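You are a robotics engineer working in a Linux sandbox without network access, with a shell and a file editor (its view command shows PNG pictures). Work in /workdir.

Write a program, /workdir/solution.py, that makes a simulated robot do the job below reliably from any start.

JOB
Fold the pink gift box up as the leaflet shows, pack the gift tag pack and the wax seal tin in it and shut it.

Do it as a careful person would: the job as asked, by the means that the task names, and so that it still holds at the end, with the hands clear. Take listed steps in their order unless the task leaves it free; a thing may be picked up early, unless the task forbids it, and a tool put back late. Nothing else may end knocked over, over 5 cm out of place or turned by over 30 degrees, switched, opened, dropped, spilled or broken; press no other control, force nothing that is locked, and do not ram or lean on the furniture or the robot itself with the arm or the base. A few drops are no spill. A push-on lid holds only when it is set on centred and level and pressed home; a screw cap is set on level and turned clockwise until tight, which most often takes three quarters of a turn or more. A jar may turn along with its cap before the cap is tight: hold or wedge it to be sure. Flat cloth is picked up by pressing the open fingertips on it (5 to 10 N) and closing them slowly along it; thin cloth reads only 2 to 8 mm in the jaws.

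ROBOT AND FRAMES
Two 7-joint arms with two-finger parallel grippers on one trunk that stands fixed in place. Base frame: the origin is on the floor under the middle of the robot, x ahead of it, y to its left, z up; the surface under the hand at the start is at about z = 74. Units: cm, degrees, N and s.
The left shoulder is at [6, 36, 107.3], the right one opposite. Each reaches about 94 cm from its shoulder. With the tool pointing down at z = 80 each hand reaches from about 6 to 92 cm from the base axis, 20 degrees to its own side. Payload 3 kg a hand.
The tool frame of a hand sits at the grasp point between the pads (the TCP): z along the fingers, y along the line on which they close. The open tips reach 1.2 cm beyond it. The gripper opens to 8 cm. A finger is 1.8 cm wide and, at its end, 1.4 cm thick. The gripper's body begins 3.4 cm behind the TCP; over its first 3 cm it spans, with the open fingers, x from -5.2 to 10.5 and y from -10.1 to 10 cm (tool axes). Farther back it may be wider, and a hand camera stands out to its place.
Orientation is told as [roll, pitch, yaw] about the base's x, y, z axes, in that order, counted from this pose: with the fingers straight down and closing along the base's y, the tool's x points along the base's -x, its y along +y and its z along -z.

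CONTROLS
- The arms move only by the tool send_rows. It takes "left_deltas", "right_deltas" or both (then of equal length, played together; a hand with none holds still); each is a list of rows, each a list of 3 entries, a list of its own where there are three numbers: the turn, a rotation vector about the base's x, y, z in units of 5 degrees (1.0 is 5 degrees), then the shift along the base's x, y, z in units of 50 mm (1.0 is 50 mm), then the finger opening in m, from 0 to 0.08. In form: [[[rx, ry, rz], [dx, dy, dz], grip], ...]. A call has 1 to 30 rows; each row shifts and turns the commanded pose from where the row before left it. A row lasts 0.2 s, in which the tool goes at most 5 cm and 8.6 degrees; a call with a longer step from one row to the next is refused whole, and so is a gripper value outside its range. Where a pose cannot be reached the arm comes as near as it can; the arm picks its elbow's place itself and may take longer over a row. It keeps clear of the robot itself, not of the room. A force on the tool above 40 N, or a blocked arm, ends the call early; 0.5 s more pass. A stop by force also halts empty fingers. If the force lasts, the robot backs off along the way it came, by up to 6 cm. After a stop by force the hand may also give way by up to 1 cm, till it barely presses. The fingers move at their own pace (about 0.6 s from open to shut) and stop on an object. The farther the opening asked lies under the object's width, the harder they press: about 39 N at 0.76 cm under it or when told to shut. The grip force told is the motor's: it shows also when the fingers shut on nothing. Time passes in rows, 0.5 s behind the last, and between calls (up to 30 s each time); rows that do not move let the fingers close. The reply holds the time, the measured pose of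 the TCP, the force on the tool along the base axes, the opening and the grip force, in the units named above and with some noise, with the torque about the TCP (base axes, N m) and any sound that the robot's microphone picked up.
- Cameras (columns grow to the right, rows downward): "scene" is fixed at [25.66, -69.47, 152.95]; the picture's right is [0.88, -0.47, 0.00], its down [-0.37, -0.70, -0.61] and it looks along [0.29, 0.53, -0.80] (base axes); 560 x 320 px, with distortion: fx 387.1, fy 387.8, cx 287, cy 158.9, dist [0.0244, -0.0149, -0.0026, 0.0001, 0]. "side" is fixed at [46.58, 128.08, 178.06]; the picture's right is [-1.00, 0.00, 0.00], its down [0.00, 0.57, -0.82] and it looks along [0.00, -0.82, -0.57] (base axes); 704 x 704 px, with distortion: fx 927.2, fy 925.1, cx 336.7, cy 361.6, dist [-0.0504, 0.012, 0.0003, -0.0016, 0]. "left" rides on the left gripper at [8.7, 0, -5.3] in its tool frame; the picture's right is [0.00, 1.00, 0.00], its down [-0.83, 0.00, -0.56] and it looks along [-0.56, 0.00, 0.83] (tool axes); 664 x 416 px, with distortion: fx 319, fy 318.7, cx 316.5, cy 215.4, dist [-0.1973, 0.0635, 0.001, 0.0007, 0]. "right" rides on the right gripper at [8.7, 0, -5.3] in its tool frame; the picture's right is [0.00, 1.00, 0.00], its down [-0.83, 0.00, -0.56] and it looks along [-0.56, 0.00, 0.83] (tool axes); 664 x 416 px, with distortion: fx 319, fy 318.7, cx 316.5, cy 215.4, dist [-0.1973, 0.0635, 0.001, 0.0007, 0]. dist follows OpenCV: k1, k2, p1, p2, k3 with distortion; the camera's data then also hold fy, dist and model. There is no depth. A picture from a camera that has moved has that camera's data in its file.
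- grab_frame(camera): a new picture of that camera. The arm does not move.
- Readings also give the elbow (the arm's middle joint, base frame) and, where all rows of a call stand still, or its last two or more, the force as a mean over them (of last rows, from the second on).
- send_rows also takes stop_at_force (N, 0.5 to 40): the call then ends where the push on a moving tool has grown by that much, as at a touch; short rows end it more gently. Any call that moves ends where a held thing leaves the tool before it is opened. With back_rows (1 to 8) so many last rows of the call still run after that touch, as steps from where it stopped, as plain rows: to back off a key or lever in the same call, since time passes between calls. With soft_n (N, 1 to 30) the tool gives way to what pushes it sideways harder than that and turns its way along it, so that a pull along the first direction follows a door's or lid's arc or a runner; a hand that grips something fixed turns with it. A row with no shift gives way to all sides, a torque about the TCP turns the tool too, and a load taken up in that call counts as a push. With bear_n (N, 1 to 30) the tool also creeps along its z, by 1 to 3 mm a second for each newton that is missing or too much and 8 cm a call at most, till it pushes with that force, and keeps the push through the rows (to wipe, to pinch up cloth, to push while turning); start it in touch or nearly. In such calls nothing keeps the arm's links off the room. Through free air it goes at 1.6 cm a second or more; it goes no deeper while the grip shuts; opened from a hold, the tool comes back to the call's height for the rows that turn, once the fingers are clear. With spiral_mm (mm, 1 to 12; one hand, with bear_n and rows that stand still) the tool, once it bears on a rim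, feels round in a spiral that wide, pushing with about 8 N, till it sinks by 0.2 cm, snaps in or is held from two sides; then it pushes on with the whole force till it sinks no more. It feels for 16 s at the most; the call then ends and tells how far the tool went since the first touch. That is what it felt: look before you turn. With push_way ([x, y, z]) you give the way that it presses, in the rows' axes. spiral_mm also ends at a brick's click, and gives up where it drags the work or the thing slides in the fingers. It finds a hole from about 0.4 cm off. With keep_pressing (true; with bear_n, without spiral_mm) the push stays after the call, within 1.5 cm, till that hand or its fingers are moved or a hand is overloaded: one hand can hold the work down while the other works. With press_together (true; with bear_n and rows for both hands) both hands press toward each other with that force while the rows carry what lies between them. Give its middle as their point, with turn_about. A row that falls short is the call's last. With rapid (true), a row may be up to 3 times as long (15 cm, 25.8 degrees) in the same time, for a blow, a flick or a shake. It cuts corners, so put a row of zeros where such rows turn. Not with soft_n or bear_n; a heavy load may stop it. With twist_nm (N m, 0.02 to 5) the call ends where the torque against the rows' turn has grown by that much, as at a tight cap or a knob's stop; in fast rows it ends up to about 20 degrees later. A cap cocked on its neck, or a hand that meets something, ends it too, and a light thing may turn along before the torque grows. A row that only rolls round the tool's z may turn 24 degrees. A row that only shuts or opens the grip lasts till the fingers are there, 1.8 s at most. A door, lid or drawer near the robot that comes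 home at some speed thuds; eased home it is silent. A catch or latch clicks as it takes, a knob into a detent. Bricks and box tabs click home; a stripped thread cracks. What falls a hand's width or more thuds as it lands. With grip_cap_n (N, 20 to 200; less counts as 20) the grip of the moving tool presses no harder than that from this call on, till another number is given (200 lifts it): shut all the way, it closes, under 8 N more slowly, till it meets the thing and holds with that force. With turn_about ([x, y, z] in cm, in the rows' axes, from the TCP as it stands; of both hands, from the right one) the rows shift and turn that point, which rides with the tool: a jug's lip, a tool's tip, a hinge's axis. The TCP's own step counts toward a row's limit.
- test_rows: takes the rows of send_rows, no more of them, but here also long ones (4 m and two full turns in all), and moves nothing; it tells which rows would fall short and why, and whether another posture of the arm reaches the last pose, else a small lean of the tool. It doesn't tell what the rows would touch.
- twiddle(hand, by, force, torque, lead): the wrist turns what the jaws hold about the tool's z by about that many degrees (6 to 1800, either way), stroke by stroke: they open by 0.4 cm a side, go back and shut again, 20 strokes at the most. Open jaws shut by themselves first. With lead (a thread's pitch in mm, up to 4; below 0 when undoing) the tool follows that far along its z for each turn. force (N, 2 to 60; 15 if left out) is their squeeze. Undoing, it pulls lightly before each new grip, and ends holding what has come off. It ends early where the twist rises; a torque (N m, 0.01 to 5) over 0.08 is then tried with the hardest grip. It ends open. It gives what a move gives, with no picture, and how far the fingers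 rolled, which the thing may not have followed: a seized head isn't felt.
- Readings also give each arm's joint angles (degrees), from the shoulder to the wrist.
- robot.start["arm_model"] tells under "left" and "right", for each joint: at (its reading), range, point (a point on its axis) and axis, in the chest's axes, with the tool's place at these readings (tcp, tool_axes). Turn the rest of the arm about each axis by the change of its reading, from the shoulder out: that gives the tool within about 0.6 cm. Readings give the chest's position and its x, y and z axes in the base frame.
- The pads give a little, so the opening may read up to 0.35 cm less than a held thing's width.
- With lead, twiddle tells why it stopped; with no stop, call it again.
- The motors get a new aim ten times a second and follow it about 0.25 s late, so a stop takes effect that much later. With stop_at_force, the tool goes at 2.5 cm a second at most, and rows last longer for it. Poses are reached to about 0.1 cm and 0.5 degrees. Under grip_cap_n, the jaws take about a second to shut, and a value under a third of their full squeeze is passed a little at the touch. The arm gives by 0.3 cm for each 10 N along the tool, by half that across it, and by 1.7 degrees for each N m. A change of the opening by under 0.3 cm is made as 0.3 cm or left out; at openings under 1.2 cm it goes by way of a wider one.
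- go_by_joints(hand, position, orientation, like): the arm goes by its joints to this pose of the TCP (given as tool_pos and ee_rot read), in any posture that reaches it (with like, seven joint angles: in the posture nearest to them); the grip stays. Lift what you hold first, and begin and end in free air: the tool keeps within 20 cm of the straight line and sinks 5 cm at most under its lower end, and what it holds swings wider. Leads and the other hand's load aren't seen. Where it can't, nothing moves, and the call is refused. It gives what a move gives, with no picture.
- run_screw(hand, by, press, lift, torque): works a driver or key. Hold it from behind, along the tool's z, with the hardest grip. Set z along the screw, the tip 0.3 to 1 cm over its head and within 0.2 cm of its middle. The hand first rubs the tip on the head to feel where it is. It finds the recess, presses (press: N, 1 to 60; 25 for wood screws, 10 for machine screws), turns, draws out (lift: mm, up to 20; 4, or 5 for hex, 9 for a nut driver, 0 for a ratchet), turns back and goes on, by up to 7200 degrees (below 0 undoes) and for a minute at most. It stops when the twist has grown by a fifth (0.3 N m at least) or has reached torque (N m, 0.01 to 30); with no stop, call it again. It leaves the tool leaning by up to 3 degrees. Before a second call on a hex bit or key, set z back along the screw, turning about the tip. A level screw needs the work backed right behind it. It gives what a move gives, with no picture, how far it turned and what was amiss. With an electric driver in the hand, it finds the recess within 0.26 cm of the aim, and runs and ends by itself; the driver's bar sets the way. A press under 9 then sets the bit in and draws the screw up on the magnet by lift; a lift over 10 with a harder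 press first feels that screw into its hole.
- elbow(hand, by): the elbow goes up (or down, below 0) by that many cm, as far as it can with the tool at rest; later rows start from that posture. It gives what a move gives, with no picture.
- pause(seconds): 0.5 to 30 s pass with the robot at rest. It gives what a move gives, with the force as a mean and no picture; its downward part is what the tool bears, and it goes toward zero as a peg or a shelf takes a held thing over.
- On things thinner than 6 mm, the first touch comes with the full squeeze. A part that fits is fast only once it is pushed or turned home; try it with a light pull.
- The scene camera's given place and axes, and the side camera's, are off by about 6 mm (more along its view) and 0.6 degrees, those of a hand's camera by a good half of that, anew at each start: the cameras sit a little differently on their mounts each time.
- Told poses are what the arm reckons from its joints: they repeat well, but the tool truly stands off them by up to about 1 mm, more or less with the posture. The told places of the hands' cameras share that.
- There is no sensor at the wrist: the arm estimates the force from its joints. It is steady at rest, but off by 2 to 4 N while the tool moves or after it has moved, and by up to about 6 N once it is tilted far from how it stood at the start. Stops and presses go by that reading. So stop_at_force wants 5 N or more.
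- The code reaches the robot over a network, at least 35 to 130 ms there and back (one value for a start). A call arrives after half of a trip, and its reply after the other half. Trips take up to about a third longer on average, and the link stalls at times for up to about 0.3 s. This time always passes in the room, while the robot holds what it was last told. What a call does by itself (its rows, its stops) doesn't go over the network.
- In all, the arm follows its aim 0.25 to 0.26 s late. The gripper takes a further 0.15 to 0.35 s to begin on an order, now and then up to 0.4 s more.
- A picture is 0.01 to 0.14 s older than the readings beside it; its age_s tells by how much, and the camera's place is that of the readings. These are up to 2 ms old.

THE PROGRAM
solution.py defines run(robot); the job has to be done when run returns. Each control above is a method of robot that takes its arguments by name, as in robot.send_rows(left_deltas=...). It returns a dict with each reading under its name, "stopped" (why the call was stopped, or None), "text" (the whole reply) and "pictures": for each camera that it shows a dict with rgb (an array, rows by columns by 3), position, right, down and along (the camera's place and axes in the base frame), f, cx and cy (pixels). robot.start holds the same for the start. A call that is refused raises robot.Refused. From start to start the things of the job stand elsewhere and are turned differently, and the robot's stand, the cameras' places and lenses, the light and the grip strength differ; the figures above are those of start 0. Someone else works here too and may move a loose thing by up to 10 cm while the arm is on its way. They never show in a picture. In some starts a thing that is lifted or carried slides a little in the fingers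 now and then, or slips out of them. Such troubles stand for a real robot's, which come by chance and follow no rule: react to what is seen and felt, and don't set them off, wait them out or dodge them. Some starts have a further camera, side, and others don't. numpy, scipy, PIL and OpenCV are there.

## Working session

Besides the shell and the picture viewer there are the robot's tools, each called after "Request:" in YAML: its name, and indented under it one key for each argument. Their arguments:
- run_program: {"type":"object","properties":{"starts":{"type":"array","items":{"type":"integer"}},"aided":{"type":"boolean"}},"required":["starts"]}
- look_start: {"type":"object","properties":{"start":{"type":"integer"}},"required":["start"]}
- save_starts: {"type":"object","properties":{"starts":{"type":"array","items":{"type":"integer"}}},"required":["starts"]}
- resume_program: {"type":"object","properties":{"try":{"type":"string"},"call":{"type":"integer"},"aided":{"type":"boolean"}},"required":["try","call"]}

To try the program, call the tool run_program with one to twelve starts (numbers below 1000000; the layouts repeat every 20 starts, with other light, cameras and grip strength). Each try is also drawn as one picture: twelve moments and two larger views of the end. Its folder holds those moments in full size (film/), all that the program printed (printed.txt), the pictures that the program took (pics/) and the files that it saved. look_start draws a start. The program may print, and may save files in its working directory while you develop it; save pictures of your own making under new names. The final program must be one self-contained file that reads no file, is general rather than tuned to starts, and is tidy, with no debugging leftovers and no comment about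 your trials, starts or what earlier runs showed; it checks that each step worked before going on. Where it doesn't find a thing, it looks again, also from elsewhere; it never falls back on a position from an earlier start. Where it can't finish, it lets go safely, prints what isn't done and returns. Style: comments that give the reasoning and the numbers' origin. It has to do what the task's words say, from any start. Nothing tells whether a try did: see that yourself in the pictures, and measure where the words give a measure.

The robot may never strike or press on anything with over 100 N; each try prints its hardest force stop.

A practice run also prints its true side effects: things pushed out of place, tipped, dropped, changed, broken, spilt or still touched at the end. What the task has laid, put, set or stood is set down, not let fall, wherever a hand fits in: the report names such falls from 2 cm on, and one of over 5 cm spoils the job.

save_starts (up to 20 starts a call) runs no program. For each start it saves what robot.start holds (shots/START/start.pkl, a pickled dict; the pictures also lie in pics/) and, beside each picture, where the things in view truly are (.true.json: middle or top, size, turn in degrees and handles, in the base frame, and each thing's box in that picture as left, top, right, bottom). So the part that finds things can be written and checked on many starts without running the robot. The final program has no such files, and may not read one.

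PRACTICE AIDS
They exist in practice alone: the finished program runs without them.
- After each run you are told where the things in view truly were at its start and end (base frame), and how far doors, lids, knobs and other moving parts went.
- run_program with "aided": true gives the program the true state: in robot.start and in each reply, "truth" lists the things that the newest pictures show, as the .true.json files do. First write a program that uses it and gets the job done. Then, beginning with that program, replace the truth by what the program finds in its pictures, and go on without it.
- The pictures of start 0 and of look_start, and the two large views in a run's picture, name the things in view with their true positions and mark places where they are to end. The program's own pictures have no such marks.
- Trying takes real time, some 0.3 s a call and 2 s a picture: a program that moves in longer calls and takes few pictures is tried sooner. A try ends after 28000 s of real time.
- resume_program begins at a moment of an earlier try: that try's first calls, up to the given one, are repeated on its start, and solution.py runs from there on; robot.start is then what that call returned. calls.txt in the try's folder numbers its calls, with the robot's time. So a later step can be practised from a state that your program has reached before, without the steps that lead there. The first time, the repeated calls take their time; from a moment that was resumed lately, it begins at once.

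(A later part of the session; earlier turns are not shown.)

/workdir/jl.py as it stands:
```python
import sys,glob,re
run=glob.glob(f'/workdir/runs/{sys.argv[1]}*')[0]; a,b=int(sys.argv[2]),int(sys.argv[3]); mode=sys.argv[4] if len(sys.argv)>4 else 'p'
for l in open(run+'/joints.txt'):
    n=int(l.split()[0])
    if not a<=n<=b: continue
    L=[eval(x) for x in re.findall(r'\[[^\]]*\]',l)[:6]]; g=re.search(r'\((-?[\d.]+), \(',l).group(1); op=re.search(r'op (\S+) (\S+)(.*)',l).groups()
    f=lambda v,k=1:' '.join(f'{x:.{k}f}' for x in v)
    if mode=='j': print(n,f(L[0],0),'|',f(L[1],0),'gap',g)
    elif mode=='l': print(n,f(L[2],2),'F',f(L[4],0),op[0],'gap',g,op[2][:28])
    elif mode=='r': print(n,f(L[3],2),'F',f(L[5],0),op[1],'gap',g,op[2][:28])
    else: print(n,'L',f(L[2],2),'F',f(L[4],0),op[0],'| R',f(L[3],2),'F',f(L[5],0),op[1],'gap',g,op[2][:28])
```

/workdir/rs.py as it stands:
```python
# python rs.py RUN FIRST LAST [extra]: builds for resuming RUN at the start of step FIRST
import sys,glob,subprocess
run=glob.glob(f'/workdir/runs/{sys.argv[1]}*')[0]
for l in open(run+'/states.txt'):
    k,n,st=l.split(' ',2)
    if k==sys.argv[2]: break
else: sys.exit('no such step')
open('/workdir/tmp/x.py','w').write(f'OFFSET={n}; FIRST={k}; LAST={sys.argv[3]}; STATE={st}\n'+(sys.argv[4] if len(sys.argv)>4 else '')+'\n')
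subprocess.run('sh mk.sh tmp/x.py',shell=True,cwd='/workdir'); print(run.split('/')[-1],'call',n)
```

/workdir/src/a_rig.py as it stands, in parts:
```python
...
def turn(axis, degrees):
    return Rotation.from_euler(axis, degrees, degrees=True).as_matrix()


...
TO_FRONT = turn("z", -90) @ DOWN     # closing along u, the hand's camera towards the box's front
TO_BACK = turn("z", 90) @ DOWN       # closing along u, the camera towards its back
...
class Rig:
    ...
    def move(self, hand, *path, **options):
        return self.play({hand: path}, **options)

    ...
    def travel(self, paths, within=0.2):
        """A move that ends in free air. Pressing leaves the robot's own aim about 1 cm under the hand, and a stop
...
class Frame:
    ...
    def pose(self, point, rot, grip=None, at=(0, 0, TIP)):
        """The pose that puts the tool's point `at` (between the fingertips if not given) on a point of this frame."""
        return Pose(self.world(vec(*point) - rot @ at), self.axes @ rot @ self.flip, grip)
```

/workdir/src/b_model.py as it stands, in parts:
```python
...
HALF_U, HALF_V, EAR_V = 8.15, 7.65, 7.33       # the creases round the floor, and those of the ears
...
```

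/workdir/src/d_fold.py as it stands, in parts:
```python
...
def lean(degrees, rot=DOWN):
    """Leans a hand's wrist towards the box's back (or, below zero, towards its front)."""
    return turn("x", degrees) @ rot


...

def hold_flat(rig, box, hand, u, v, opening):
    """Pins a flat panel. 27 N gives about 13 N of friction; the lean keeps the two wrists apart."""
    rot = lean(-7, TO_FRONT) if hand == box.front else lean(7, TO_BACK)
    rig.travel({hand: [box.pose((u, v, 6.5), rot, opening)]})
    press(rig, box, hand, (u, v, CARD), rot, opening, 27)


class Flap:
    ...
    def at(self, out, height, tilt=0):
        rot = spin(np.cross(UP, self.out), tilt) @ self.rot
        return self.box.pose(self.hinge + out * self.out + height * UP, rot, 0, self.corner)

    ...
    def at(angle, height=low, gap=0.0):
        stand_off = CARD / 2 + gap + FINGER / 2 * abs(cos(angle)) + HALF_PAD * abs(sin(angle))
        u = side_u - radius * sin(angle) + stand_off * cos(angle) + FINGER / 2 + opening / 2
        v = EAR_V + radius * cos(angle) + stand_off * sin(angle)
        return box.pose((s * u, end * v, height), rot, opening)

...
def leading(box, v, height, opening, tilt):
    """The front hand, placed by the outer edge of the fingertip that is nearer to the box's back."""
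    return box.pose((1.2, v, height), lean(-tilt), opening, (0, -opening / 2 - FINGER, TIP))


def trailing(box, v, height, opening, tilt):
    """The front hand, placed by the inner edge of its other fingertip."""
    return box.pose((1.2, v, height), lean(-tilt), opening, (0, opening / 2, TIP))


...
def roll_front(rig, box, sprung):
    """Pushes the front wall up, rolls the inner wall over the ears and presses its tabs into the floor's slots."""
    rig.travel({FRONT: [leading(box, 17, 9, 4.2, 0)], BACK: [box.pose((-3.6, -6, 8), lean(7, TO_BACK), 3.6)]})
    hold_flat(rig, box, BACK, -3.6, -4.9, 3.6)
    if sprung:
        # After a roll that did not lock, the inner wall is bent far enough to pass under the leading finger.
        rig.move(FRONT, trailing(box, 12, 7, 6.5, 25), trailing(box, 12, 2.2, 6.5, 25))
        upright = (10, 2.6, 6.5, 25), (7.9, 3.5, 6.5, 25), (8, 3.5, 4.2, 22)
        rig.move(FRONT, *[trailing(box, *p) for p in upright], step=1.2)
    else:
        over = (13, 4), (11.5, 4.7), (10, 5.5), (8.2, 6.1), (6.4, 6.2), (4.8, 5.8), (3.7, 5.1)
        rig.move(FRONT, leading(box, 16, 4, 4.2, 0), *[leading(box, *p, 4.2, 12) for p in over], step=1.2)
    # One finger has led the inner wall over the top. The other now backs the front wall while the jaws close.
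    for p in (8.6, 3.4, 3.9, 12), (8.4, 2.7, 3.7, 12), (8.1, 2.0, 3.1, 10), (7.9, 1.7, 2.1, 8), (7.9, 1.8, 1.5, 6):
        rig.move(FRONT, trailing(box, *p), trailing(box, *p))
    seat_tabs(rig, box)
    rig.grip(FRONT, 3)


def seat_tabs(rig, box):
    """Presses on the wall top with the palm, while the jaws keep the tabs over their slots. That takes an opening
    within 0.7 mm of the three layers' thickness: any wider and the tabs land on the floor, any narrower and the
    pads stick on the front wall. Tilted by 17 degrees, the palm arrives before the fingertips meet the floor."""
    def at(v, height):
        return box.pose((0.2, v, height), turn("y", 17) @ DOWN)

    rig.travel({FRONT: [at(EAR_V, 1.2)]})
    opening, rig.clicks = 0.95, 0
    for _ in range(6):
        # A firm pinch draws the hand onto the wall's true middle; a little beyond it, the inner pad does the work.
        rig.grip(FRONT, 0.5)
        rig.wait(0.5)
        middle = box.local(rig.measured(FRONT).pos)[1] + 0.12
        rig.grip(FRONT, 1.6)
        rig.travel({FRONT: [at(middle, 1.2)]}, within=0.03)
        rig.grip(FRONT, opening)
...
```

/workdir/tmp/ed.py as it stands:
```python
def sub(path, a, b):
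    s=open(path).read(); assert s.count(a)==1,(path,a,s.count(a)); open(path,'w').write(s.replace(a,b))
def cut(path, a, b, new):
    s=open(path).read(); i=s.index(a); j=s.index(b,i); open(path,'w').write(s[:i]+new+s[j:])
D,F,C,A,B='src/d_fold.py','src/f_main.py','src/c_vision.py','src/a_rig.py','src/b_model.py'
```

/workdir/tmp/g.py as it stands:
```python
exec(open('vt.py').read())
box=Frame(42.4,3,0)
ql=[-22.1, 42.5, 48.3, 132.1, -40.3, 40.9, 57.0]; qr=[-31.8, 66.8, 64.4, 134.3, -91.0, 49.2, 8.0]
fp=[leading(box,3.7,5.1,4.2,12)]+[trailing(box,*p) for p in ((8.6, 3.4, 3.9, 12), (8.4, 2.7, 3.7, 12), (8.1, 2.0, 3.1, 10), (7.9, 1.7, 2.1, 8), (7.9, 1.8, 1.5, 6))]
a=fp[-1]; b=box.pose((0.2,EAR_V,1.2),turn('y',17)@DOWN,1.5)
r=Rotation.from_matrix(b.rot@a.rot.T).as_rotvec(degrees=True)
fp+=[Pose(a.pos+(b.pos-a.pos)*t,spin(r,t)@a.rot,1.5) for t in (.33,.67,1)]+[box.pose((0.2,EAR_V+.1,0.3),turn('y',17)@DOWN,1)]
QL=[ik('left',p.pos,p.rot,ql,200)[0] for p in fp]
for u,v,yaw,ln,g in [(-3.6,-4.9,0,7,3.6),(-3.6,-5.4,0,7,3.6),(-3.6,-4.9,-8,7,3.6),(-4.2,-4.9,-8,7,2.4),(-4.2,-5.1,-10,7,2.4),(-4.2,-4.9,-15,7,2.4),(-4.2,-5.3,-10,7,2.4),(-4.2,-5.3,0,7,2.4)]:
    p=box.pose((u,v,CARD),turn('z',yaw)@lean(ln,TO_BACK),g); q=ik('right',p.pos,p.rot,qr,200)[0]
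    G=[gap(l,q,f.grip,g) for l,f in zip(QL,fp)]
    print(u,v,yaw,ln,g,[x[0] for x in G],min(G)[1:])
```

Request:
resume_program:
  try: "096_start232"
  call: 150
  aided: true

```text
start 232: the program ran to its end; ended at 261 s after 1 calls; force stops 0; side effects: gift box is still touched; gift box inner is still touched; picture: runs/104_start232/film.png
truly, at the start (base frame, cm): pink gift box middle [42.8, -27.9, 74.1], turned 164.0 degrees; gift tag pack middle [33.7, 8.2, 74.8], turned 85.0 degrees; pink gift box inside top [42.8, -28.1, 74.3], turned 164.0 degrees; wax seal tin middle [46.7, 4.0, 74.8], turned -109.0 degrees; iron type holder middle [64.0, -1.0, 75.0], turned -90.0 degrees; pink gift box back wall middle [40.2, -37.4, 74.1], turned to -0.0 degrees (shut 90.0, open 0.0); pink gift box left back ear middle [50.1, -40.1, 74.1], turned to 0.0 degrees (shut 90.0, open 0.0); pink gift box lid middle [37.7, -46.4, 74.1], turned to 0.0 degrees (shut 90.0, open 0.0); pink gift box left lid wing middle [46.6, -49.1, 74.1], turned to 0.0 degrees (shut 90.0, open 0.0); pink gift box left side middle [52.8, -30.7, 74.1], turned to 0.0 degrees (shut 90.0, open 0.0); pink gift box right back ear middle [30.3, -34.6, 74.1], turned to 0.0 degrees (shut 90.0, open 0.0); pink gift box inner wall middle [46.8, -13.7, 74.1], turned to 0.0 degrees (shut 90.0, open 0.0); pink gift box right lid wing middle [28.6, -44.1, 74.1], turned to 0.0 degrees (shut 90.0, open 0.0); pink gift box lid flap middle [35.3, -54.9, 74.1], turned to 0.0 degrees (shut 90.0, open 0.0); pink gift box wall top middle [46.2, -16.1, 74.1], turned to -0.0 degrees (shut 90.0, open 0.0); pink gift box right side middle [32.9, -25.1, 74.1], turned to 0.0 degrees (shut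 90.0, open 0.0)
truly, at the end (base frame, cm): pink gift box middle [42.2, 2.9, 74.1], turned 179.0 degrees; gift tag pack middle [41.6, 41.0, 74.8], turned 90.0 degrees; pink gift box inside top [42.2, 2.7, 74.3], turned 179.0 degrees; wax seal tin middle [53.9, 38.9, 74.8], turned -106.0 degrees; pink gift box inner wall middle [42.4, 17.7, 74.2], turned to 0.0 degrees (shut 90.0, open 0.0); pink gift box back wall middle [42.1, -6.9, 74.1], turned to 0.2 degrees (shut 90.0, open 0.0); pink gift box wall top middle [42.4, 15.2, 74.2], turned to -0.0 degrees (shut 90.0, open 0.0); pink gift box front wall middle [42.4, 12.7, 74.2], turned to 0.1 degrees (shut 90.0, open 0.0); pink gift box left side middle [50.6, 2.8, 76.3], turned to 85.7 degrees (shut 90.0, open 0.0); pink gift box right side middle [34.0, 3.0, 76.3], turned to 86.3 degrees (shut 90.0, open 0.0); pink gift box left back ear middle [51.2, -6.9, 76.2], turned to -17.3 degrees (shut 90.0, open 0.0); pink gift box right back ear middle [33.1, -6.6, 76.2], turned to -18.9 degrees (shut 90.0, open 0.0); pink gift box left front ear middle [48.0, 10.3, 76.5], turned to 87.9 degrees (shut 90.0, open 0.0); pink gift box right front ear middle [36.8, 10.4, 76.5], turned to 87.6 degrees (shut 90.0, open 0.0); pink gift box lid middle [42.0, -16.2, 74.2], turned to -0.1 degrees (shut 90.0, open 0.0); pink gift box left lid wing middle [51.3, -16.6, 74.2], turned to 0.0 degrees (shut 90.0, open 0.0)
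truly, parts that move: pink gift box back wall turns from 90 (shut) to 0 (open) degrees: -0 at the start, -0 to 0.2 on the way, 0.2 at the end; pink gift box left back ear turns from 90 (shut) to 0 (open) degrees: 0 at the start, -17.3 to 0 on the way, -17.3 at the end; pink gift box lid turns from 90 (shut) to 0 (open) degrees: 0 at the start, -0.1 to 0 on the way, -0.1 at the end; pink gift box left lid wing turns from 90 (shut) to 0 (open) degrees: 0 at the start, 0 to 0 on the way, 0 at the end; pink gift box left side turns from 90 (shut) to 0 (open) degrees: 0 at the start, 0 to 85.7 on the way, 85.7 at the end; pink gift box right back ear turns from 90 (shut) to 0 (open) degrees: 0 at the start, -18.9 to 0 on the way, -18.9 at the end; pink gift box inner wall turns from 90 (shut) to 0 (open) degrees: 0 at the start, 0 to 0 on the way, 0 at the end; pink gift box right lid wing turns from 90 (shut) to 0 (open) degrees: 0 at the start, 0 to 0 on the way, 0 at the end
start [43.73 21.02 75.48] [43.73 21.02 75.48] [ 0.6  3.  -0.6] stopped in row 10 (left hand): the force on the tool changed by as much as was asked; the commanded pose now lies on the row's line, as far along as the tool got
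[42.2, 2.9, -0.573]
```

Request:
resume_program:
  try: "096_start232"
  call: 152
  aided: true

```text
start 232: the program ran to its end; ended at 266 s after 1 calls; force stops 0; side effects: gift box is still touched; picture: runs/105_start232/film.png
truly, at the start (base frame, cm): pink gift box middle [42.8, -27.9, 74.1], turned 164.0 degrees; gift tag pack middle [33.7, 8.2, 74.8], turned 85.0 degrees; pink gift box inside top [42.8, -28.1, 74.3], turned 164.0 degrees; wax seal tin middle [46.7, 4.0, 74.8], turned -109.0 degrees; iron type holder middle [64.0, -1.0, 75.0], turned -90.0 degrees; pink gift box back wall middle [40.2, -37.4, 74.1], turned to -0.0 degrees (shut 90.0, open 0.0); pink gift box left back ear middle [50.1, -40.1, 74.1], turned to 0.0 degrees (shut 90.0, open 0.0); pink gift box lid middle [37.7, -46.4, 74.1], turned to 0.0 degrees (shut 90.0, open 0.0); pink gift box left lid wing middle [46.6, -49.1, 74.1], turned to 0.0 degrees (shut 90.0, open 0.0); pink gift box left side middle [52.8, -30.7, 74.1], turned to 0.0 degrees (shut 90.0, open 0.0); pink gift box right back ear middle [30.3, -34.6, 74.1], turned to 0.0 degrees (shut 90.0, open 0.0); pink gift box inner wall middle [46.8, -13.7, 74.1], turned to 0.0 degrees (shut 90.0, open 0.0); pink gift box right lid wing middle [28.6, -44.1, 74.1], turned to 0.0 degrees (shut 90.0, open 0.0); pink gift box lid flap middle [35.3, -54.9, 74.1], turned to 0.0 degrees (shut 90.0, open 0.0); pink gift box wall top middle [46.2, -16.1, 74.1], turned to -0.0 degrees (shut 90.0, open 0.0); pink gift box right side middle [32.9, -25.1, 74.1], turned to 0.0 degrees (shut 90.0, open 0.0)
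truly, at the end (base frame, cm): pink gift box middle [42.3, 2.9, 74.1], turned 179.0 degrees; gift tag pack middle [41.6, 41.0, 74.8], turned 90.0 degrees; pink gift box inside top [42.3, 2.7, 74.3], turned 179.0 degrees; wax seal tin middle [53.9, 38.9, 74.8], turned -106.0 degrees; pink gift box back wall middle [42.1, -6.9, 74.1], turned to 0.2 degrees (shut 90.0, open 0.0); pink gift box inner wall middle [42.4, 17.7, 74.4], turned to 1.2 degrees (shut 90.0, open 0.0); pink gift box wall top middle [42.4, 15.2, 74.2], turned to 1.1 degrees (shut 90.0, open 0.0); pink gift box front wall middle [42.4, 12.7, 74.2], turned to 1.0 degrees (shut 90.0, open 0.0); pink gift box left side middle [50.6, 2.8, 76.3], turned to 85.7 degrees (shut 90.0, open 0.0); pink gift box right side middle [34.0, 3.0, 76.3], turned to 86.3 degrees (shut 90.0, open 0.0); pink gift box left back ear middle [51.2, -6.9, 76.2], turned to -17.3 degrees (shut 90.0, open 0.0); pink gift box right back ear middle [33.1, -6.6, 76.2], turned to -18.9 degrees (shut 90.0, open 0.0); pink gift box left front ear middle [48.0, 10.2, 76.5], turned to 87.9 degrees (shut 90.0, open 0.0); pink gift box right front ear middle [36.8, 10.4, 76.5], turned to 87.6 degrees (shut 90.0, open 0.0); pink gift box lid middle [42.0, -16.2, 74.2], turned to -0.1 degrees (shut 90.0, open 0.0); pink gift box left lid wing middle [51.3, -16.6, 74.2], turned to 0.0 degrees (shut 90.0, open 0.0)
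truly, parts that move: pink gift box back wall turns from 90 (shut) to 0 (open) degrees: -0 at the start, -0 to 0.2 on the way, 0.2 at the end; pink gift box left back ear turns from 90 (shut) to 0 (open) degrees: 0 at the start, -17.3 to 0 on the way, -17.3 at the end; pink gift box lid turns from 90 (shut) to 0 (open) degrees: 0 at the start, -0.1 to 0 on the way, -0.1 at the end; pink gift box left lid wing turns from 90 (shut) to 0 (open) degrees: 0 at the start, 0 to 0 on the way, 0 at the end; pink gift box left side turns from 90 (shut) to 0 (open) degrees: 0 at the start, 0 to 85.7 on the way, 85.7 at the end; pink gift box right back ear turns from 90 (shut) to 0 (open) degrees: 0 at the start, -18.9 to 0 on the way, -18.9 at the end; pink gift box inner wall turns from 90 (shut) to 0 (open) degrees: 0 at the start, 0 to 1.2 on the way, 1.2 at the end; pink gift box right lid wing turns from 90 (shut) to 0 (open) degrees: 0 at the start, 0 to 0 on the way, 0 at the end
start [43.68 18.44 81.16] [43.68 18.44 81.16] [ 0.4  2.1 -0.2] None
[42.3, 2.9, -0.573]
```

```bash
cd /workdir && sed -i 's/^for u,v,yaw,ln,g in .*/for u,v,yaw,ln,g in [(-3.6,-4.9,0,7,3.6),(-3.6,-5.6,0,7,3.6),(-3.6,-6.2,0,7,3.6),(-4.2,-5.2,-7,7,2.4),(-4.2,-5.6,-7,7,2.4),(-4.2,-5.6,0,7,2.4),(-4.2,-6.0,0,7,2.4),(-4.2,-6.0,-7,7,2.4)]:/' tmp/g.py && time python tmp/g.py; cat src/c_vision.py
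```

```text
-3.6 -4.9 0 7 3.6 [1.9, 1.4, 1.1, 0.6, 0.5, 0.5, 0.8, 0.4, 0.1, 0.2] ((8, 6), (8, 1))
-3.6 -5.6 0 7 3.6 [2.2, 1.8, 1.4, 0.9, 0.8, 0.8, 1.1, 1.1, 0.8, 0.9] ((8, 6), (8, 1))
-3.6 -6.2 0 7 3.6 [2.6, 2.1, 1.7, 1.3, 1.2, 1.1, 1.3, 1.5, 1.4, 1.5] ((8, 6), (8, 15))
-4.2 -5.2 -7 7 2.4 [2.2, 1.8, 1.4, 1.0, 0.9, 0.9, 1.1, 1.4, 1.2, 1.2] ((8, 6), (8, 15))
-4.2 -5.6 -7 7 2.4 [2.4, 2.0, 1.6, 1.2, 1.1, 1.1, 1.3, 1.5, 1.6, 1.6] ((8, 6), (8, 15))
-4.2 -5.6 0 7 2.4 [2.7, 2.2, 1.9, 1.5, 1.4, 1.3, 1.5, 1.2, 0.9, 1.0] ((8, 6), (8, 1))
-4.2 -6.0 0 7 2.4 [2.9, 2.4, 2.1, 1.6, 1.5, 1.5, 1.8, 1.5, 1.3, 1.4] ((8, 6), (8, 1))
-4.2 -6.0 -7 7 2.4 [2.7, 2.2, 1.8, 1.4, 1.3, 1.3, 1.5, 1.7, 1.8, 1.8] ((8, 6), (8, 15))
# -------------------------------------------------------------------------------------------------------- seeing

# A finger of the open gripper as two blocks, pad and shank (tool frame, with 3 mm to spare).
FINGER_BLOCKS = [np.array([(x, side * y, z) for z, half, ys in levels for x in (-half, half) for y in ys])
                 for side in (1, -1) for levels in (((1.6, 1.2, (3.6, 5.8)), (-1.2, 1.4, (3.6, 6.6))),
                                                    ((-1.2, 1.4, (3.9, 6.8)), (-3.6, 2.0, (5.0, 10.0))))]
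# The part of the table that the arms work on, as the cells of a map.
CELL = 0.15
GRID = np.stack(np.meshgrid(np.arange(20, 72, CELL), np.arange(-62, 54, CELL), indexing="ij"), axis=-1)

Fit = namedtuple("Fit", "box angles agreement")    # agreement: the share of the model's outline that lies on the card's
Match = namedtuple("Match", "place score")


class View:
    """A hand camera's picture, freed of the lens's distortion and sorted by colour.

    Red and blue are taken as logarithms of their ratios to green, less those of the table's wood. That makes them
    independent of the light and of the camera's cast: the card then reads about (0.15, 0.32), white (-0.2, 0.25)
    and the pack's teal (-0.7, 0.25). The card's cut edges are grey, so only its faces count as pink.
    """
    BORDER = vec(70, 45)    # straightening widens the picture by so many pixels a side

    def __init__(self, picture, tool, mount):
        self.place, self.mount = vec(*picture["position"]), mount
        self.axes = np.array([picture[way] for way in ("right", "down", "along")])
        self.focus, centre = vec(picture["f"], picture.get("fy", picture["f"])), vec(picture["cx"], picture["cy"])
        self.centre = centre + self.BORDER
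        lens, straight = (np.vstack([np.c_[np.diag(self.focus), c], (0, 0, 1)]) for c in (centre, self.centre))
        size = tuple(int(n) for n in picture["rgb"].shape[1::-1] + 2 * self.BORDER)
        maps = cv2.initUndistortRectifyMap(lens, vec(*picture.get("dist", [0] * 5)), None, straight, size, cv2.CV_32FC1)
        # The blur and the offset keep the grain of dark parts from reading as colour.
        rgb = cv2.remap(cv2.GaussianBlur(picture["rgb"].astype(np.float32), (0, 0), 0.7), *maps, cv2.INTER_LINEAR) + 4
        self.seen = cv2.remap(np.ones(picture["rgb"].shape[:2], np.uint8), *maps, cv2.INTER_NEAREST) > 0
        self.seen &= ~self.cover([tool.pos + block @ tool.rot.T for block in FINGER_BLOCKS])
        self.seen = ndimage.binary_erosion(self.seen, iterations=2)

        red, blue = np.log(rgb[..., 0] / rgb[..., 1]), np.log(rgb[..., 2] / rgb[..., 1])
        wood = self.seen & (blue < np.percentile(blue[self.seen], 30))    # nothing large is yellower
        red, blue = red - np.median(red[wood]), blue - np.median(blue[wood])
        light = rgb[..., 1] / np.median(rgb[..., 1][wood])
        self.pink = self.seen & (red + blue > 0.25) & (red > -0.04) & (light > 0.12)
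        self.teal = self.seen & (red < -0.42) & (light > 0.35)
        # A sheen takes the wood half way to white.
        self.white = np.clip((blue - 0.08) / 0.1, 0, 1) * (self.seen & (light > 0.65) & ~self.pink & ~self.teal)
        self.not_wood = self.seen & (np.hypot(red, blue) > 0.2)
        self.card = closed(self.pink, 5)    # with its slits and the cut edges within its outline
        self.votes = np.where(self.card, 1, -1) * self.seen
        self.outside = cv2.GaussianBlur(distance_from(self.card), (0, 0), 1)

    def pixels(self, points):
        """`mount` is how far the camera truly sits off its told place: a shift (cm) and a small turn (radians)."""
        p = (points - self.place) @ self.axes.T - self.mount[:3]
        p = p + np.cross(self.mount[3:], p)
        return p[..., :2] / np.maximum(p[..., 2:], 1) * self.focus + self.centre

    def at(self, picture, points):
        return ndimage.map_coordinates(picture, np.moveaxis(self.pixels(points)[..., ::-1], -1, 0), float, order=1)

    def laid_flat(self, mask, height=0.0):
        """A mask as it lies on the table's map, for things whose top is at this height."""
        return self.at(mask, np.dstack([GRID, np.full(GRID.shape[:2], TABLE + height)]))

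    def cover(self, shapes):
        """The pixels that these convex shapes cover."""
        mask = np.zeros(self.seen.shape, np.uint8)
        pixels = np.int32(16 * self.pixels(np.vstack(shapes)))
        for shape in np.split(pixels, np.cumsum([len(shape) for shape in shapes])[:-1]):
            cv2.fillConvexPoly(mask, cv2.convexHull(shape), 1, cv2.LINE_8, 4)
        return mask > 0

    def faces(self, corners):
        """For each slab 0 if the camera sees its underside, else 1."""
        return [int((self.place - slab[0, 0]) @ (slab[1, 0] - slab[0, 0]) > CARD ** 2 / 2) for slab in corners]

    def box_cover(self, corners):
        return self.cover([slab[face] for slab, face in zip(corners, self.faces(corners))])


def closed(mask, radius):
    disc = cv2.getStructuringElement(cv2.MORPH_ELLIPSE, (2 * radius + 1,) * 2)
    return cv2.morphologyEx(mask.astype(np.uint8), cv2.MORPH_CLOSE, disc) > 0


def distance_from(mask):
    """In pixels from the mask's edge; below zero inside it."""
    return np.where(mask, 0.5 - ndimage.distance_transform_edt(mask), ndimage.distance_transform_edt(~mask) - 0.5)


def overlap(views, box, corners):
    """The pink pixels that the model covers, less the others."""
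    corners = [box.world(slab) for slab in corners]
    return sum(view.votes[view.box_cover(corners)].sum() for view in views)


def slide_to_fit(views, box, angles, reach):
    """Moves the model, by first steps of `reach` cm, to where it overlaps the pink best."""
    corners, start = slabs(angles), vec(box.x, box.y, box.yaw)
    steps = dict(initial_simplex=[start, *(start + reach * np.diag((1, 1, 3)))], xatol=0.2, fatol=np.inf)
    best = optimize.minimize(lambda pose: -overlap(views, Frame(*pose), corners), start,
                             method="Nelder-Mead", options=steps)
    return Frame(*best.x[:2], wrap(best.x[2]))


def rough_fit(views, box, angles, loose):
    """The best overlap near this state, with the `loose` creases tried at all angles. Where the outline cannot
    tell, as for an ear that no longer sticks out, a toll of a pixel a degree leaves the angle as it is."""
    box, given = slide_to_fit(views, box, angles, 3), angles
    for name in [*loose] * min(len(loose), 2):
        angles = max(({**angles, name: angle} for angle in (given[name], *range(-25, 106, 5))),
                     key=lambda bent: overlap(views, box, slabs(bent)) - abs(bent[name] - given[name]))
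    return slide_to_fit(views, box, angles, 0.7), angles


def fine_fit(views, box, angles, loose=(), mounts=()):
    """Lays the model's outline on the card's to within a pixel, and fits these cameras' mounts along with it."""
    names = list(PANELS)[1:]
    start = np.r_[box.x, box.y, box.yaw, [angles[name] for name in names], np.zeros(6 * len(mounts))]
    # How far each may plausibly be off. A panel that lies flat stays flat; the mounts' figures are the robot's own.
    spread = np.r_[3, 3, 10, [10 if name in loose else 2.5 if angles[name] > 12 else 0.1 for name in names],
                   np.tile([0.4] * 3 + [0.005] * 3, len(mounts))]

    def model(change):
        values = start + spread * change
        for mount, fitted in zip(mounts, values[3 + len(names):].reshape(-1, 6)):
            mount[:] = fitted
        box, bent = Frame(*values[:2], wrap(values[2])), {**angles, **dict(zip(names, values[3:]))}
        return box, bent, [box.world(slab) for slab in slabs(bent)]

    def outline(view, corners):
        faces, inner = view.faces(corners), ndimage.binary_erosion(closed(view.box_cover(corners), 7), iterations=2)
        shows = ndimage.binary_erosion(view.seen, iterations=4) & ~inner
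        return view, faces, view.at(shows, edge_points(corners, faces)) > 0.5

    def gaps(change, outlines):
        corners = model(change)[2]
        return np.hstack([view.at(view.outside, edge_points(corners, faces)[used]) for view, faces, used in outlines])

    def misfit(change, outlines, stray):
        """Neighbouring points share their errors, so each counts for a third; gaps over `stray` pixels count less."""
        gap = gaps(change, outlines)
        return np.r_[np.sign(gap) * stray * np.sqrt(np.log1p((gap / stray) ** 2)) / 3, change]

    change = np.zeros(len(start))
    for stray in (8, 3, 1.2):
        outlines = [outline(view, model(change)[2]) for view in views]
        change = optimize.least_squares(misfit, change, args=(outlines, stray), xtol=1e-3, ftol=1e-3, max_nfev=25).x
    agrees = np.abs(gaps(change, outlines)) < 2.5
    return Fit(*model(change)[:2], agrees.sum() / max(len(agrees), 60))


def fit_box(views, box, angles, expected):
    """Fits the model after a step that should have left some creases at the `expected` angles. It may have done
    so fully, by half or not at all; the fit starts from each, and a later one has to agree clearly better."""
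    best = None
    for share in (1, 0.5, 0) if expected else (1,):
        bent = {**angles, **{name: angles[name] + share * (angle - angles[name]) for name, angle in expected.items()}}
        fit = fine_fit(views, *rough_fit(views, box, bent, expected), expected)
        if best is None or fit.agreement > best.agreement + 0.02:
            best = fit
    return best


def seek_box(views, angles):
    """Seeks the box in every direction about each view's largest pink patch. None if there is no such patch."""
    tries = []
    for view in views:
        patches = ndimage.label(view.laid_flat(view.card) > 0.5)[0]
        sizes = np.bincount(patches.ravel(), minlength=2)[1:] * CELL ** 2
        if sizes.max() > 80:
            middle = GRID[patches == 1 + sizes.argmax()].mean(axis=0)
            tries += [slide_to_fit(views, Frame(*middle, yaw), angles, 5) for yaw in range(0, 360, 45)]
    return max(tries, key=lambda box: overlap(views, box, slabs(angles)), default=None)


def top_pattern(item, yaw):
    """Weights for the colours on and round an item's top; a perfect match sums to 1. The tin has a white label in
    a red rim, which reads as pink. The pack is white with a teal band 2.8 cm wide across its middle."""
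    def share(zone):
        return zone / zone.sum()

    x, y = np.meshgrid(*[np.arange(-40, 41) * CELL] * 2, indexing="ij")
    if item.length == item.width:
        inside = item.width / 2 - np.hypot(x, y)
        return {"white": 0.7 * (share(inside > 0.5) - share(abs(inside + 0.2) < 0.3)),
                "pink": 0.3 * share(abs(inside - 0.2) < 0.15), "teal": -2 * share(inside > 0)}
    along, across = abs(x * cos(yaw) + y * sin(yaw)), abs(y * cos(yaw) - x * sin(yaw))
    inside = np.minimum(item.length / 2 - along, item.width / 2 - across)
    return {"white": 0.5 * (share((inside > 0) & (along > 1.4)) - share(abs(inside + 0.4) < 0.3)),
            "teal": 0.5 * share((inside > 0) & (along < 1.4))}


def find_item(item, views):
    """Where an item's top matches the pictures best."""
    best = Match(None, 0.0)
    for view in views:
        maps = {colour: np.float32(view.laid_flat(getattr(view, colour), ITEM_HEIGHT + CARD / 2))
                for colour in top_pattern(item, 0)}
        for yaw in range(0, 180, 4) if item.length > item.width else [0]:
            score = sum(cv2.filter2D(maps[colour], -1, weights) for colour, weights in top_pattern(item, yaw).items())
            if score.max() > best.score:
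                best = Match(Frame(*GRID.reshape(-1, 2)[score.argmax()], yaw), score.max())
    return best


class Room:
    """The free part of the table: whatever is neither wood nor the box is in the way."""
    EDGE = 34     # nearer than this lies the table's own edge, which the card may overhang ...
    PLINTH = 17   # ... up to the robot's plinth

    def __init__(self, views, box, angles):
        corners = [box.world(slab) for slab in slabs(angles)]
        others = [view.not_wood & ~ndimage.binary_dilation(view.box_cover(corners), iterations=7) for view in views]
        taken = np.any([view.laid_flat(mask, 1) > 0.5 for view, mask in zip(views, others)], axis=0)
        self.taken = ndimage.binary_opening(taken, iterations=3) & (GRID[..., 0] > self.EDGE)
        self.clear = distance_from(self.taken) * CELL

    def clearance(self, points):
        cells = np.moveaxis((points - GRID[0, 0]) / CELL, -1, 0)
        clear = ndimage.map_coordinates(self.clear, cells, order=0, mode="nearest")
        return np.minimum(clear, points[..., 0] - self.PLINTH)

    def free_spot(self, near, radius):
        free = GRID[(self.clear > radius) & (GRID[..., 0] > self.EDGE + 4)]
        return min(free[::7], key=lambda spot: np.linalg.norm(spot - near), default=near)

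    def slide(self, box, angles, goal):
        """Frames along which the box gets to the goal: the cheapest way over a lattice of places and turns, with a
        toll for coming within 2.5 cm of anything. The blank is 47 cm long and may have to swing between things."""
        xs, ys = goal.x + np.arange(-6, 19, 1.5), goal.y + np.arange(-42, 10, 1.5)
        yaws = goal.yaw + np.arange(-270, 271, 5)
        lattice = np.stack(np.meshgrid(xs, ys, yaws, indexing="ij"), axis=-1)
        rim = edge_points(slabs(angles), [1] * len(PANELS))[::3]
        room = np.stack([self.clearance(lattice[:, :, 0, None, :2] + (rim @ turn("z", yaw).T)[:, :2]).min(axis=-1)
                         for yaw in yaws], axis=-1)
        toll, steps = 3 * np.clip(2.5 - room, 0, None) ** 2, np.indices((3, 3, 3)) - 1
        lengths = np.linalg.norm(steps, axis=0)
        cost = np.where(np.abs(lattice - (goal.x, goal.y, goal.yaw)).max(axis=-1) < 0.1, 0, 1e9)
        while True:
            cheaper = np.minimum(cost, toll + ndimage.grey_erosion(cost, structure=-lengths, mode="nearest"))
            if np.array_equal(cheaper, cost):
                break
            cost = cheaper
        # The box's turn can be undone either way round.
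        starts = [(np.abs(xs - box.x).argmin(), np.abs(ys - box.y).argmin(), k)
                  for k in np.flatnonzero(np.abs(wrap(yaws - box.yaw)) <= 2.5)]
        way_there = [min(starts, key=cost.__getitem__)]
        while cost[way_there[-1]] > 0:
            around = np.clip(steps.reshape(3, -1).T + way_there[-1], 0, np.subtract(cost.shape, 1))
            way_there.append(min(map(tuple, around), key=cost.__getitem__))
        return [Frame(*lattice[node]) for node in way_there[1:-1]] + [goal]


real	0m0.607s
user	0m0.653s
sys	0m0.089s
```

```bash
cd /workdir && python - <<'E'
exec(open('tmp/ed.py').read())
sub(D,'''def hold_flat(rig, box, hand, u, v, opening):
    """Pins a flat panel. 27 N gives about 13 N of friction; the lean keeps the two wrists apart."""
    rot = lean(-7, TO_FRONT) if hand == box.front else lean(7, TO_BACK)
''','''def hold_flat(rig, box, hand, u, v, opening, yaw=0):
    """Pins a flat panel. 27 N gives about 13 N of friction; the lean keeps the two wrists apart."""
    rot = turn("z", yaw) @ (lean(-7, TO_FRONT) if hand == box.front else lean(7, TO_BACK))
''')
sub(D,'''    rig.travel({FRONT: [leading(box, 17, 9, 4.2, 0)], BACK: [box.pose((-3.6, -6, 8), lean(7, TO_BACK), 3.6)]})
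    hold_flat(rig, box, BACK, -3.6, -4.9, 3.6)
''','''    rig.travel({FRONT: [leading(box, 17, 9, 4.2, 0)], BACK: [box.pose((-4.2, -6, 8), lean(7, TO_BACK), 2.4)]})
    hold_flat(rig, box, BACK, -4.2, -5.1, 2.4, yaw=-7)    # in the corner and turned away: 1 cm between the grippers
''')
sub(D,'''    for p in (8.6, 3.4, 3.9, 12), (8.4, 2.7, 3.7, 12), (8.1, 2.0, 3.1, 10), (7.9, 1.7, 2.1, 8), (7.9, 1.8, 1.5, 6):
        rig.move(FRONT, trailing(box, *p), trailing(box, *p))
''','''    for p in ((8.6, 3.4, 3.9, 12), (8.4, 2.7, 3.7, 12), (8.1, 2.0, 3.1, 10), (8.0, 1.85, 2.6, 9), (7.9, 1.7, 2.1, 8),
              (7.9, 1.8, 1.5, 6)):
        rig.move(FRONT, trailing(box, *p), trailing(box, *p))
''')
sub(D,'''    rig.travel({FRONT: [at(EAR_V, 1.2)]})
    opening, rig.clicks''','''    rig.move(FRONT, at(EAR_V, 1.2), step=0.15)    # slowly, since the pads drag on the springy walls
    opening, rig.clicks''')
E
python rs.py 097_start229 7 7; python jl.py 097_start229 170 186 p
```

```text
097_start229 call 170
171 L 43.07 23.09 84.31 F 0 0 -0 4.2 | R 37.79 -3.38 83.18 F -0 1 -0 3.57 gap 11.5  
172 L 43.07 23.09 84.31 F 1 1 -0 4.2 | R 37.80 -2.31 81.67 F 1 2 1 3.57 gap 10.7  
173 L 43.07 23.09 84.31 F -0 2 -0 4.2 | R 37.76 -2.24 75.58 F -1 1 7 3.59 gap 12.0  
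174 L 43.05 23.09 84.32 F -0 2 -0 4.2 | R 37.76 -2.22 75.54 F -2 -4 29 3.59 gap 12.1  
175 L 42.89 9.94 79.69 F 0 3 2 4.18 | R 37.77 -2.20 75.54 F -2 -3 26 3.59 gap 2.0  
176 L 42.82 9.61 79.15 F -0 2 2 3.89 | R 37.77 -2.19 75.54 F -2 -3 26 3.59 gap 1.6  
177 L 42.91 9.48 78.43 F -0 2 2 3.6 | R 37.77 -2.19 75.54 F -2 -3 26 3.59 gap 1.3  
178 L 42.92 9.40 77.63 F -0 0 4 3.13 | R 37.78 -2.17 75.52 F -2 -2 26 3.59 gap 0.8  
179 L 42.94 9.54 77.27 F -2 1 6 2.24 | R 37.78 -2.15 75.52 F -2 -2 26 3.59 gap 0.6  
180 L 42.91 9.78 77.26 F -1 -3 0 1.79 | R 37.79 -2.10 75.52 F -2 0 28 3.59 gap 0.5  
181 L 42.86 9.83 76.98 F 1 1 -0 1.6 | R 37.79 -2.08 75.59 F -1 1 3 3.55 gap 0.2  stopped in row 3 (left hand
182 L 42.94 9.75 77.03 F 1 -0 1 4.13 | R 37.79 -2.08 75.59 F -0 1 2 3.55 gap 0.1  
183 L 42.83 9.81 87.31 F 0 2 0 4.18 | R 37.76 -2.09 75.59 F -2 -0 2 3.57 gap 2.0  
184 L 42.86 9.83 87.30 F -0 0 -0 4.18 | R 37.78 -2.13 87.22 F -1 0 -1 3.57 gap -0.0  
185 L 41.65 11.76 93.32 F 0 1 -0 7.97 | R 41.20 -32.25 91.21 F -2 1 1 3.57 gap 32.1  
```

Request:
resume_program:
  try: "097_start229"
  call: 170
  aided: true

```text
start 229: the program ran to its end; ended at 362 s after 41 calls; force stops 0; side effects: none; picture: runs/106_start229/film.png
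truly, at the start (base frame, cm): pink gift box middle [47.7, -13.7, 74.1], turned -176.0 degrees; gift tag pack middle [35.3, 15.5, 74.8], turned 158.0 degrees; pink gift box inside top [47.7, -13.9, 74.3], turned -176.0 degrees; wax seal tin middle [52.0, 14.3, 74.8], turned -109.0 degrees; pink gift box left lid wing middle [58.3, -32.4, 74.1], turned to 0.0 degrees (shut 90.0, open 0.0); pink gift box left back ear middle [58.6, -22.8, 74.1], turned to 0.0 degrees (shut 90.0, open 0.0); pink gift box lid middle [49.0, -32.8, 74.1], turned to 0.0 degrees (shut 90.0, open 0.0); pink gift box back wall middle [48.3, -23.5, 74.1], turned to -0.0 degrees (shut 90.0, open 0.0); gift box leaflet middle [81.7, -21.7, 87.3], turned -91.0 degrees; pink gift box lid flap middle [49.6, -41.6, 74.1], turned to 0.0 degrees (shut 90.0, open 0.0); pink gift box left side middle [58.0, -13.0, 74.1], turned to 0.0 degrees (shut 90.0, open 0.0); roller handle middle [64.0, -46.1, 76.5], turned -90.0 degrees; pink gift box right lid wing middle [39.7, -33.7, 74.1], turned to 0.0 degrees (shut 90.0, open 0.0); pink gift box right back ear middle [38.1, -24.2, 74.1], turned to 0.0 degrees (shut 90.0, open 0.0); iron type holder middle [64.0, 4.0, 75.0], turned -90.0 degrees; pink gift box right side middle [37.4, -14.4, 74.1], turned to 0.0 degrees (shut 90.0, open 0.0)
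truly, at the end (base frame, cm): pink gift box middle [41.4, 2.8, 74.1], turned 180.0 degrees; pink gift box inside top [41.4, 2.7, 74.3], turned 180.0 degrees; wax seal tin middle [54.2, 38.7, 74.8], turned -109.0 degrees; pink gift box wall top middle [41.4, 10.2, 78.5], turned to 78.5 degrees (shut 90.0, open 0.0); pink gift box inner wall middle [41.4, 9.8, 76.5], turned to 100.3 degrees (shut 90.0, open 0.0); pink gift box front wall middle [41.4, 10.5, 76.3], turned to 89.5 degrees (shut 90.0, open 0.0); pink gift box left front ear middle [46.9, 10.2, 76.4], turned to 89.5 degrees (shut 90.0, open 0.0); pink gift box right front ear middle [35.9, 10.2, 76.4], turned to 89.8 degrees (shut 90.0, open 0.0); pink gift box lid flap middle [41.4, -25.1, 74.2], turned to -0.0 degrees (shut 90.0, open 0.0); pink gift box left side middle [49.6, 2.8, 76.3], turned to 88.7 degrees (shut 90.0, open 0.0); pink gift box right side middle [33.2, 2.8, 76.3], turned to 88.3 degrees (shut 90.0, open 0.0); pink gift box lid middle [41.4, -16.3, 74.2], turned to -0.1 degrees (shut 90.0, open 0.0); pink gift box right lid wing middle [32.1, -16.6, 74.2], turned to 0.0 degrees (shut 90.0, open 0.0); pink gift box left lid wing middle [50.7, -16.6, 74.2], turned to 0.0 degrees (shut 90.0, open 0.0); pink gift box left back ear middle [50.4, -6.8, 76.3], turned to -17.7 degrees (shut 90.0, open 0.0); pink gift box back wall middle [41.4, -7.0, 74.2], turned to 0.1 degrees (shut 90.0, open 0.0)
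truly, parts that move: pink gift box left lid wing turns from 90 (shut) to 0 (open) degrees: 0 at the start, 0 to 0 on the way, 0 at the end; pink gift box left back ear turns from 90 (shut) to 0 (open) degrees: 0 at the start, -41 to 0.1 on the way, -17.7 at the end; pink gift box lid turns from 90 (shut) to 0 (open) degrees: 0 at the start, -0.2 to 0.1 on the way, -0.1 at the end; pink gift box back wall turns from 90 (shut) to 0 (open) degrees: -0 at the start, -0.7 to 0.4 on the way, 0.1 at the end; pink gift box lid flap turns from 90 (shut) to 0 (open) degrees: 0 at the start, 0 to 0 on the way, -0 at the end; pink gift box left side turns from 90 (shut) to 0 (open) degrees: 0 at the start, 0 to 149.8 on the way, 88.7 at the end; pink gift box right lid wing turns from 90 (shut) to 0 (open) degrees: 0 at the start, 0 to 0 on the way, 0 at the end; pink gift box right back ear turns from 90 (shut) to 0 (open) degrees: 0 at the start, -53 to 0.1 on the way, -25.2 at the end
== 7 lock_inner_wall
   206 heard: click, click
[211|362] 41.3 3.0 0.1 q0.99 err -0.11 0.22 0.1 FW=91/90 WT=79/78 IW=100/100
DONE -0.12481217774747896 -0.11711336721201954
```

```bash
cd /workdir && python jl.py 106_start229 170 210 p | cut -c1-120
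```

```text
171 L 42.96 23.19 84.22 F -1 -1 -0 4.2 | R 37.24 -3.30 83.29 F -1 3 2 2.45 gap 11.6  
172 L 42.99 23.25 84.17 F 0 0 0 4.2 | R 37.25 -2.40 81.80 F -0 2 0 2.45 gap 11.0  
173 L 42.99 23.22 84.17 F -0 1 -0 4.2 | R 37.22 -2.49 75.59 F -1 1 4 2.45 gap 12.3  
174 L 42.96 23.22 84.19 F -0 1 -0 4.2 | R 37.22 -2.48 75.54 F -2 -5 29 2.45 gap 12.3  
175 L 42.83 10.10 79.58 F -1 2 2 4.18 | R 37.23 -2.45 75.54 F -1 -3 26 2.45 gap 2.2  
176 L 42.75 9.72 79.02 F -0 1 3 3.91 | R 37.23 -2.45 75.54 F -1 -4 26 2.45 gap 1.7  
177 L 42.78 9.58 78.37 F -0 1 3 3.6 | R 37.23 -2.45 75.54 F -1 -4 26 2.45 gap 1.5  
178 L 42.74 9.46 77.48 F -0 -2 3 3.16 | R 37.24 -2.40 75.54 F -2 -3 26 2.45 gap 1.0  
179 L 42.74 9.50 77.29 F 1 -3 1 2.64 | R 37.24 -2.36 75.54 F -2 -1 26 2.45 gap 0.8  
180 L 42.74 9.61 77.13 F -1 -2 5 2.26 | R 37.24 -2.35 75.54 F -1 -0 26 2.45 gap 0.7  
181 L 42.73 9.83 77.06 F -0 -5 0 1.79 | R 37.25 -2.28 75.55 F -2 0 28 2.43 gap 0.6  
182 L 42.37 9.93 76.59 F 4 -3 6 1.56 | R 37.24 -2.25 75.55 F -2 0 28 2.41 gap 0.8  
183 L 42.27 10.19 76.40 F 2 2 4 0.94 | R 37.24 -2.25 75.55 F -2 0 27 2.41 gap 1.1  
184 L 42.27 10.20 76.38 F 3 3 3 0.92 | R 37.24 -2.25 75.55 F -2 0 28 2.4 gap 1.1  
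185 L 42.16 9.99 76.42 F 2 -2 0 1.65 | R 37.24 -2.25 75.55 F -2 1 28 2.4 gap 0.8  
186 L 42.13 10.27 76.35 F 0 -4 -2 1.68 | R 37.24 -2.25 75.55 F -1 2 26 2.4 gap 1.1  
187 L 42.15 10.25 76.36 F 1 -3 -0 1.67 | R 37.24 -2.24 75.55 F -2 1 28 2.4 gap 1.1  
188 L 42.10 10.22 76.34 F -0 -5 1 1.05 | R 37.25 -2.24 75.55 F -2 1 27 2.4 gap 1.0  
189 L 42.13 10.29 76.35 F 0 -5 -5 0.88 | R 37.25 -2.23 75.55 F -2 2 27 2.4 gap 1.1  
190 L 42.15 10.29 76.34 F -0 -2 -1 0.88 | R 37.25 -2.23 75.55 F -2 1 27 2.4 gap 1.1  
191 L 42.16 10.29 76.34 F -0 -2 -1 0.88 | R 37.26 -2.23 75.55 F -2 2 27 2.4 gap 1.1  
192 L 42.17 10.29 76.45 F -0 -2 -2 1.65 | R 37.25 -2.22 75.55 F -2 2 27 2.4 gap 1.0  
193 L 42.17 10.29 76.45 F -0 -2 -2 1.65 | R 37.25 -2.22 75.55 F -2 2 27 2.4 gap 1.0  
194 L 42.18 10.43 76.39 F -1 -3 -0 1.67 | R 37.25 -2.22 75.55 F -2 2 27 2.4 gap 1.2  
195 L 42.14 10.35 76.37 F -2 -6 -3 1.05 | R 37.25 -2.20 75.55 F -2 3 27 2.4 gap 1.0  
196 L 42.13 10.37 76.35 F -2 -6 -3 1.04 | R 37.25 -2.19 75.55 F -1 3 27 2.4 gap 1.0  
197 L 42.13 10.38 76.35 F -2 -6 -3 1.04 | R 37.25 -2.19 75.55 F -2 3 27 2.4 gap 1.1  
198 L 42.18 10.42 76.33 F -2 -7 -5 1.07 | R 37.26 -2.17 75.51 F -1 3 27 2.4 gap 1.1  
199 L 42.26 10.35 76.05 F -2 -5 8 1.0 | R 37.26 -2.17 75.51 F -0 4 26 2.4 gap 1.0  
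200 L 42.29 10.37 75.97 F -4 -3 18 0.97 | R 37.26 -2.17 75.51 F 0 4 27 2.4 gap 1.0  
201 L 42.30 10.38 75.96 F -4 -4 19 0.95 | R 37.27 -2.17 75.51 F 0 4 26 2.38 gap 1.0  
202 L 42.31 10.38 75.93 F -4 -4 21 0.95 | R 37.27 -2.16 75.51 F 0 4 27 2.38 gap 1.0  
203 L 42.32 10.36 75.89 F -5 -3 24 0.97 | R 37.28 -2.16 75.51 F 0 4 26 2.36 gap 1.0  
204 L 42.33 10.35 75.85 F -6 -3 27 0.99 | R 37.28 -2.16 75.51 F 1 5 26 2.36 gap 0.9  
205 L 42.34 10.32 75.77 F -7 -3 30 1.04 | R 37.29 -2.16 75.51 F 1 5 26 2.35 gap 1.0  
206 L 42.35 10.31 75.72 F -8 -2 30 1.04 | R 37.30 -2.16 75.51 F 1 5 26 2.33 gap 0.9  
207 L 42.37 10.34 75.73 F -7 -2 30 1.0 | R 37.30 -2.16 75.51 F 1 5 26 2.33 gap 0.9  
208 L 42.40 10.33 75.81 F -1 2 5 2.98 | R 37.30 -2.17 75.51 F 0 4 27 2.31 gap 1.0  
209 L 41.78 12.03 93.29 F -0 -0 0 8.01 | R 41.15 -32.22 90.26 F -1 1 0 2.45 gap 32.3  
210 L 41.59 11.78 93.20 F 1 1 1 8.01 | R 41.18 -32.15 91.28 F -2 1 1 2.45 gap 31.9  
```

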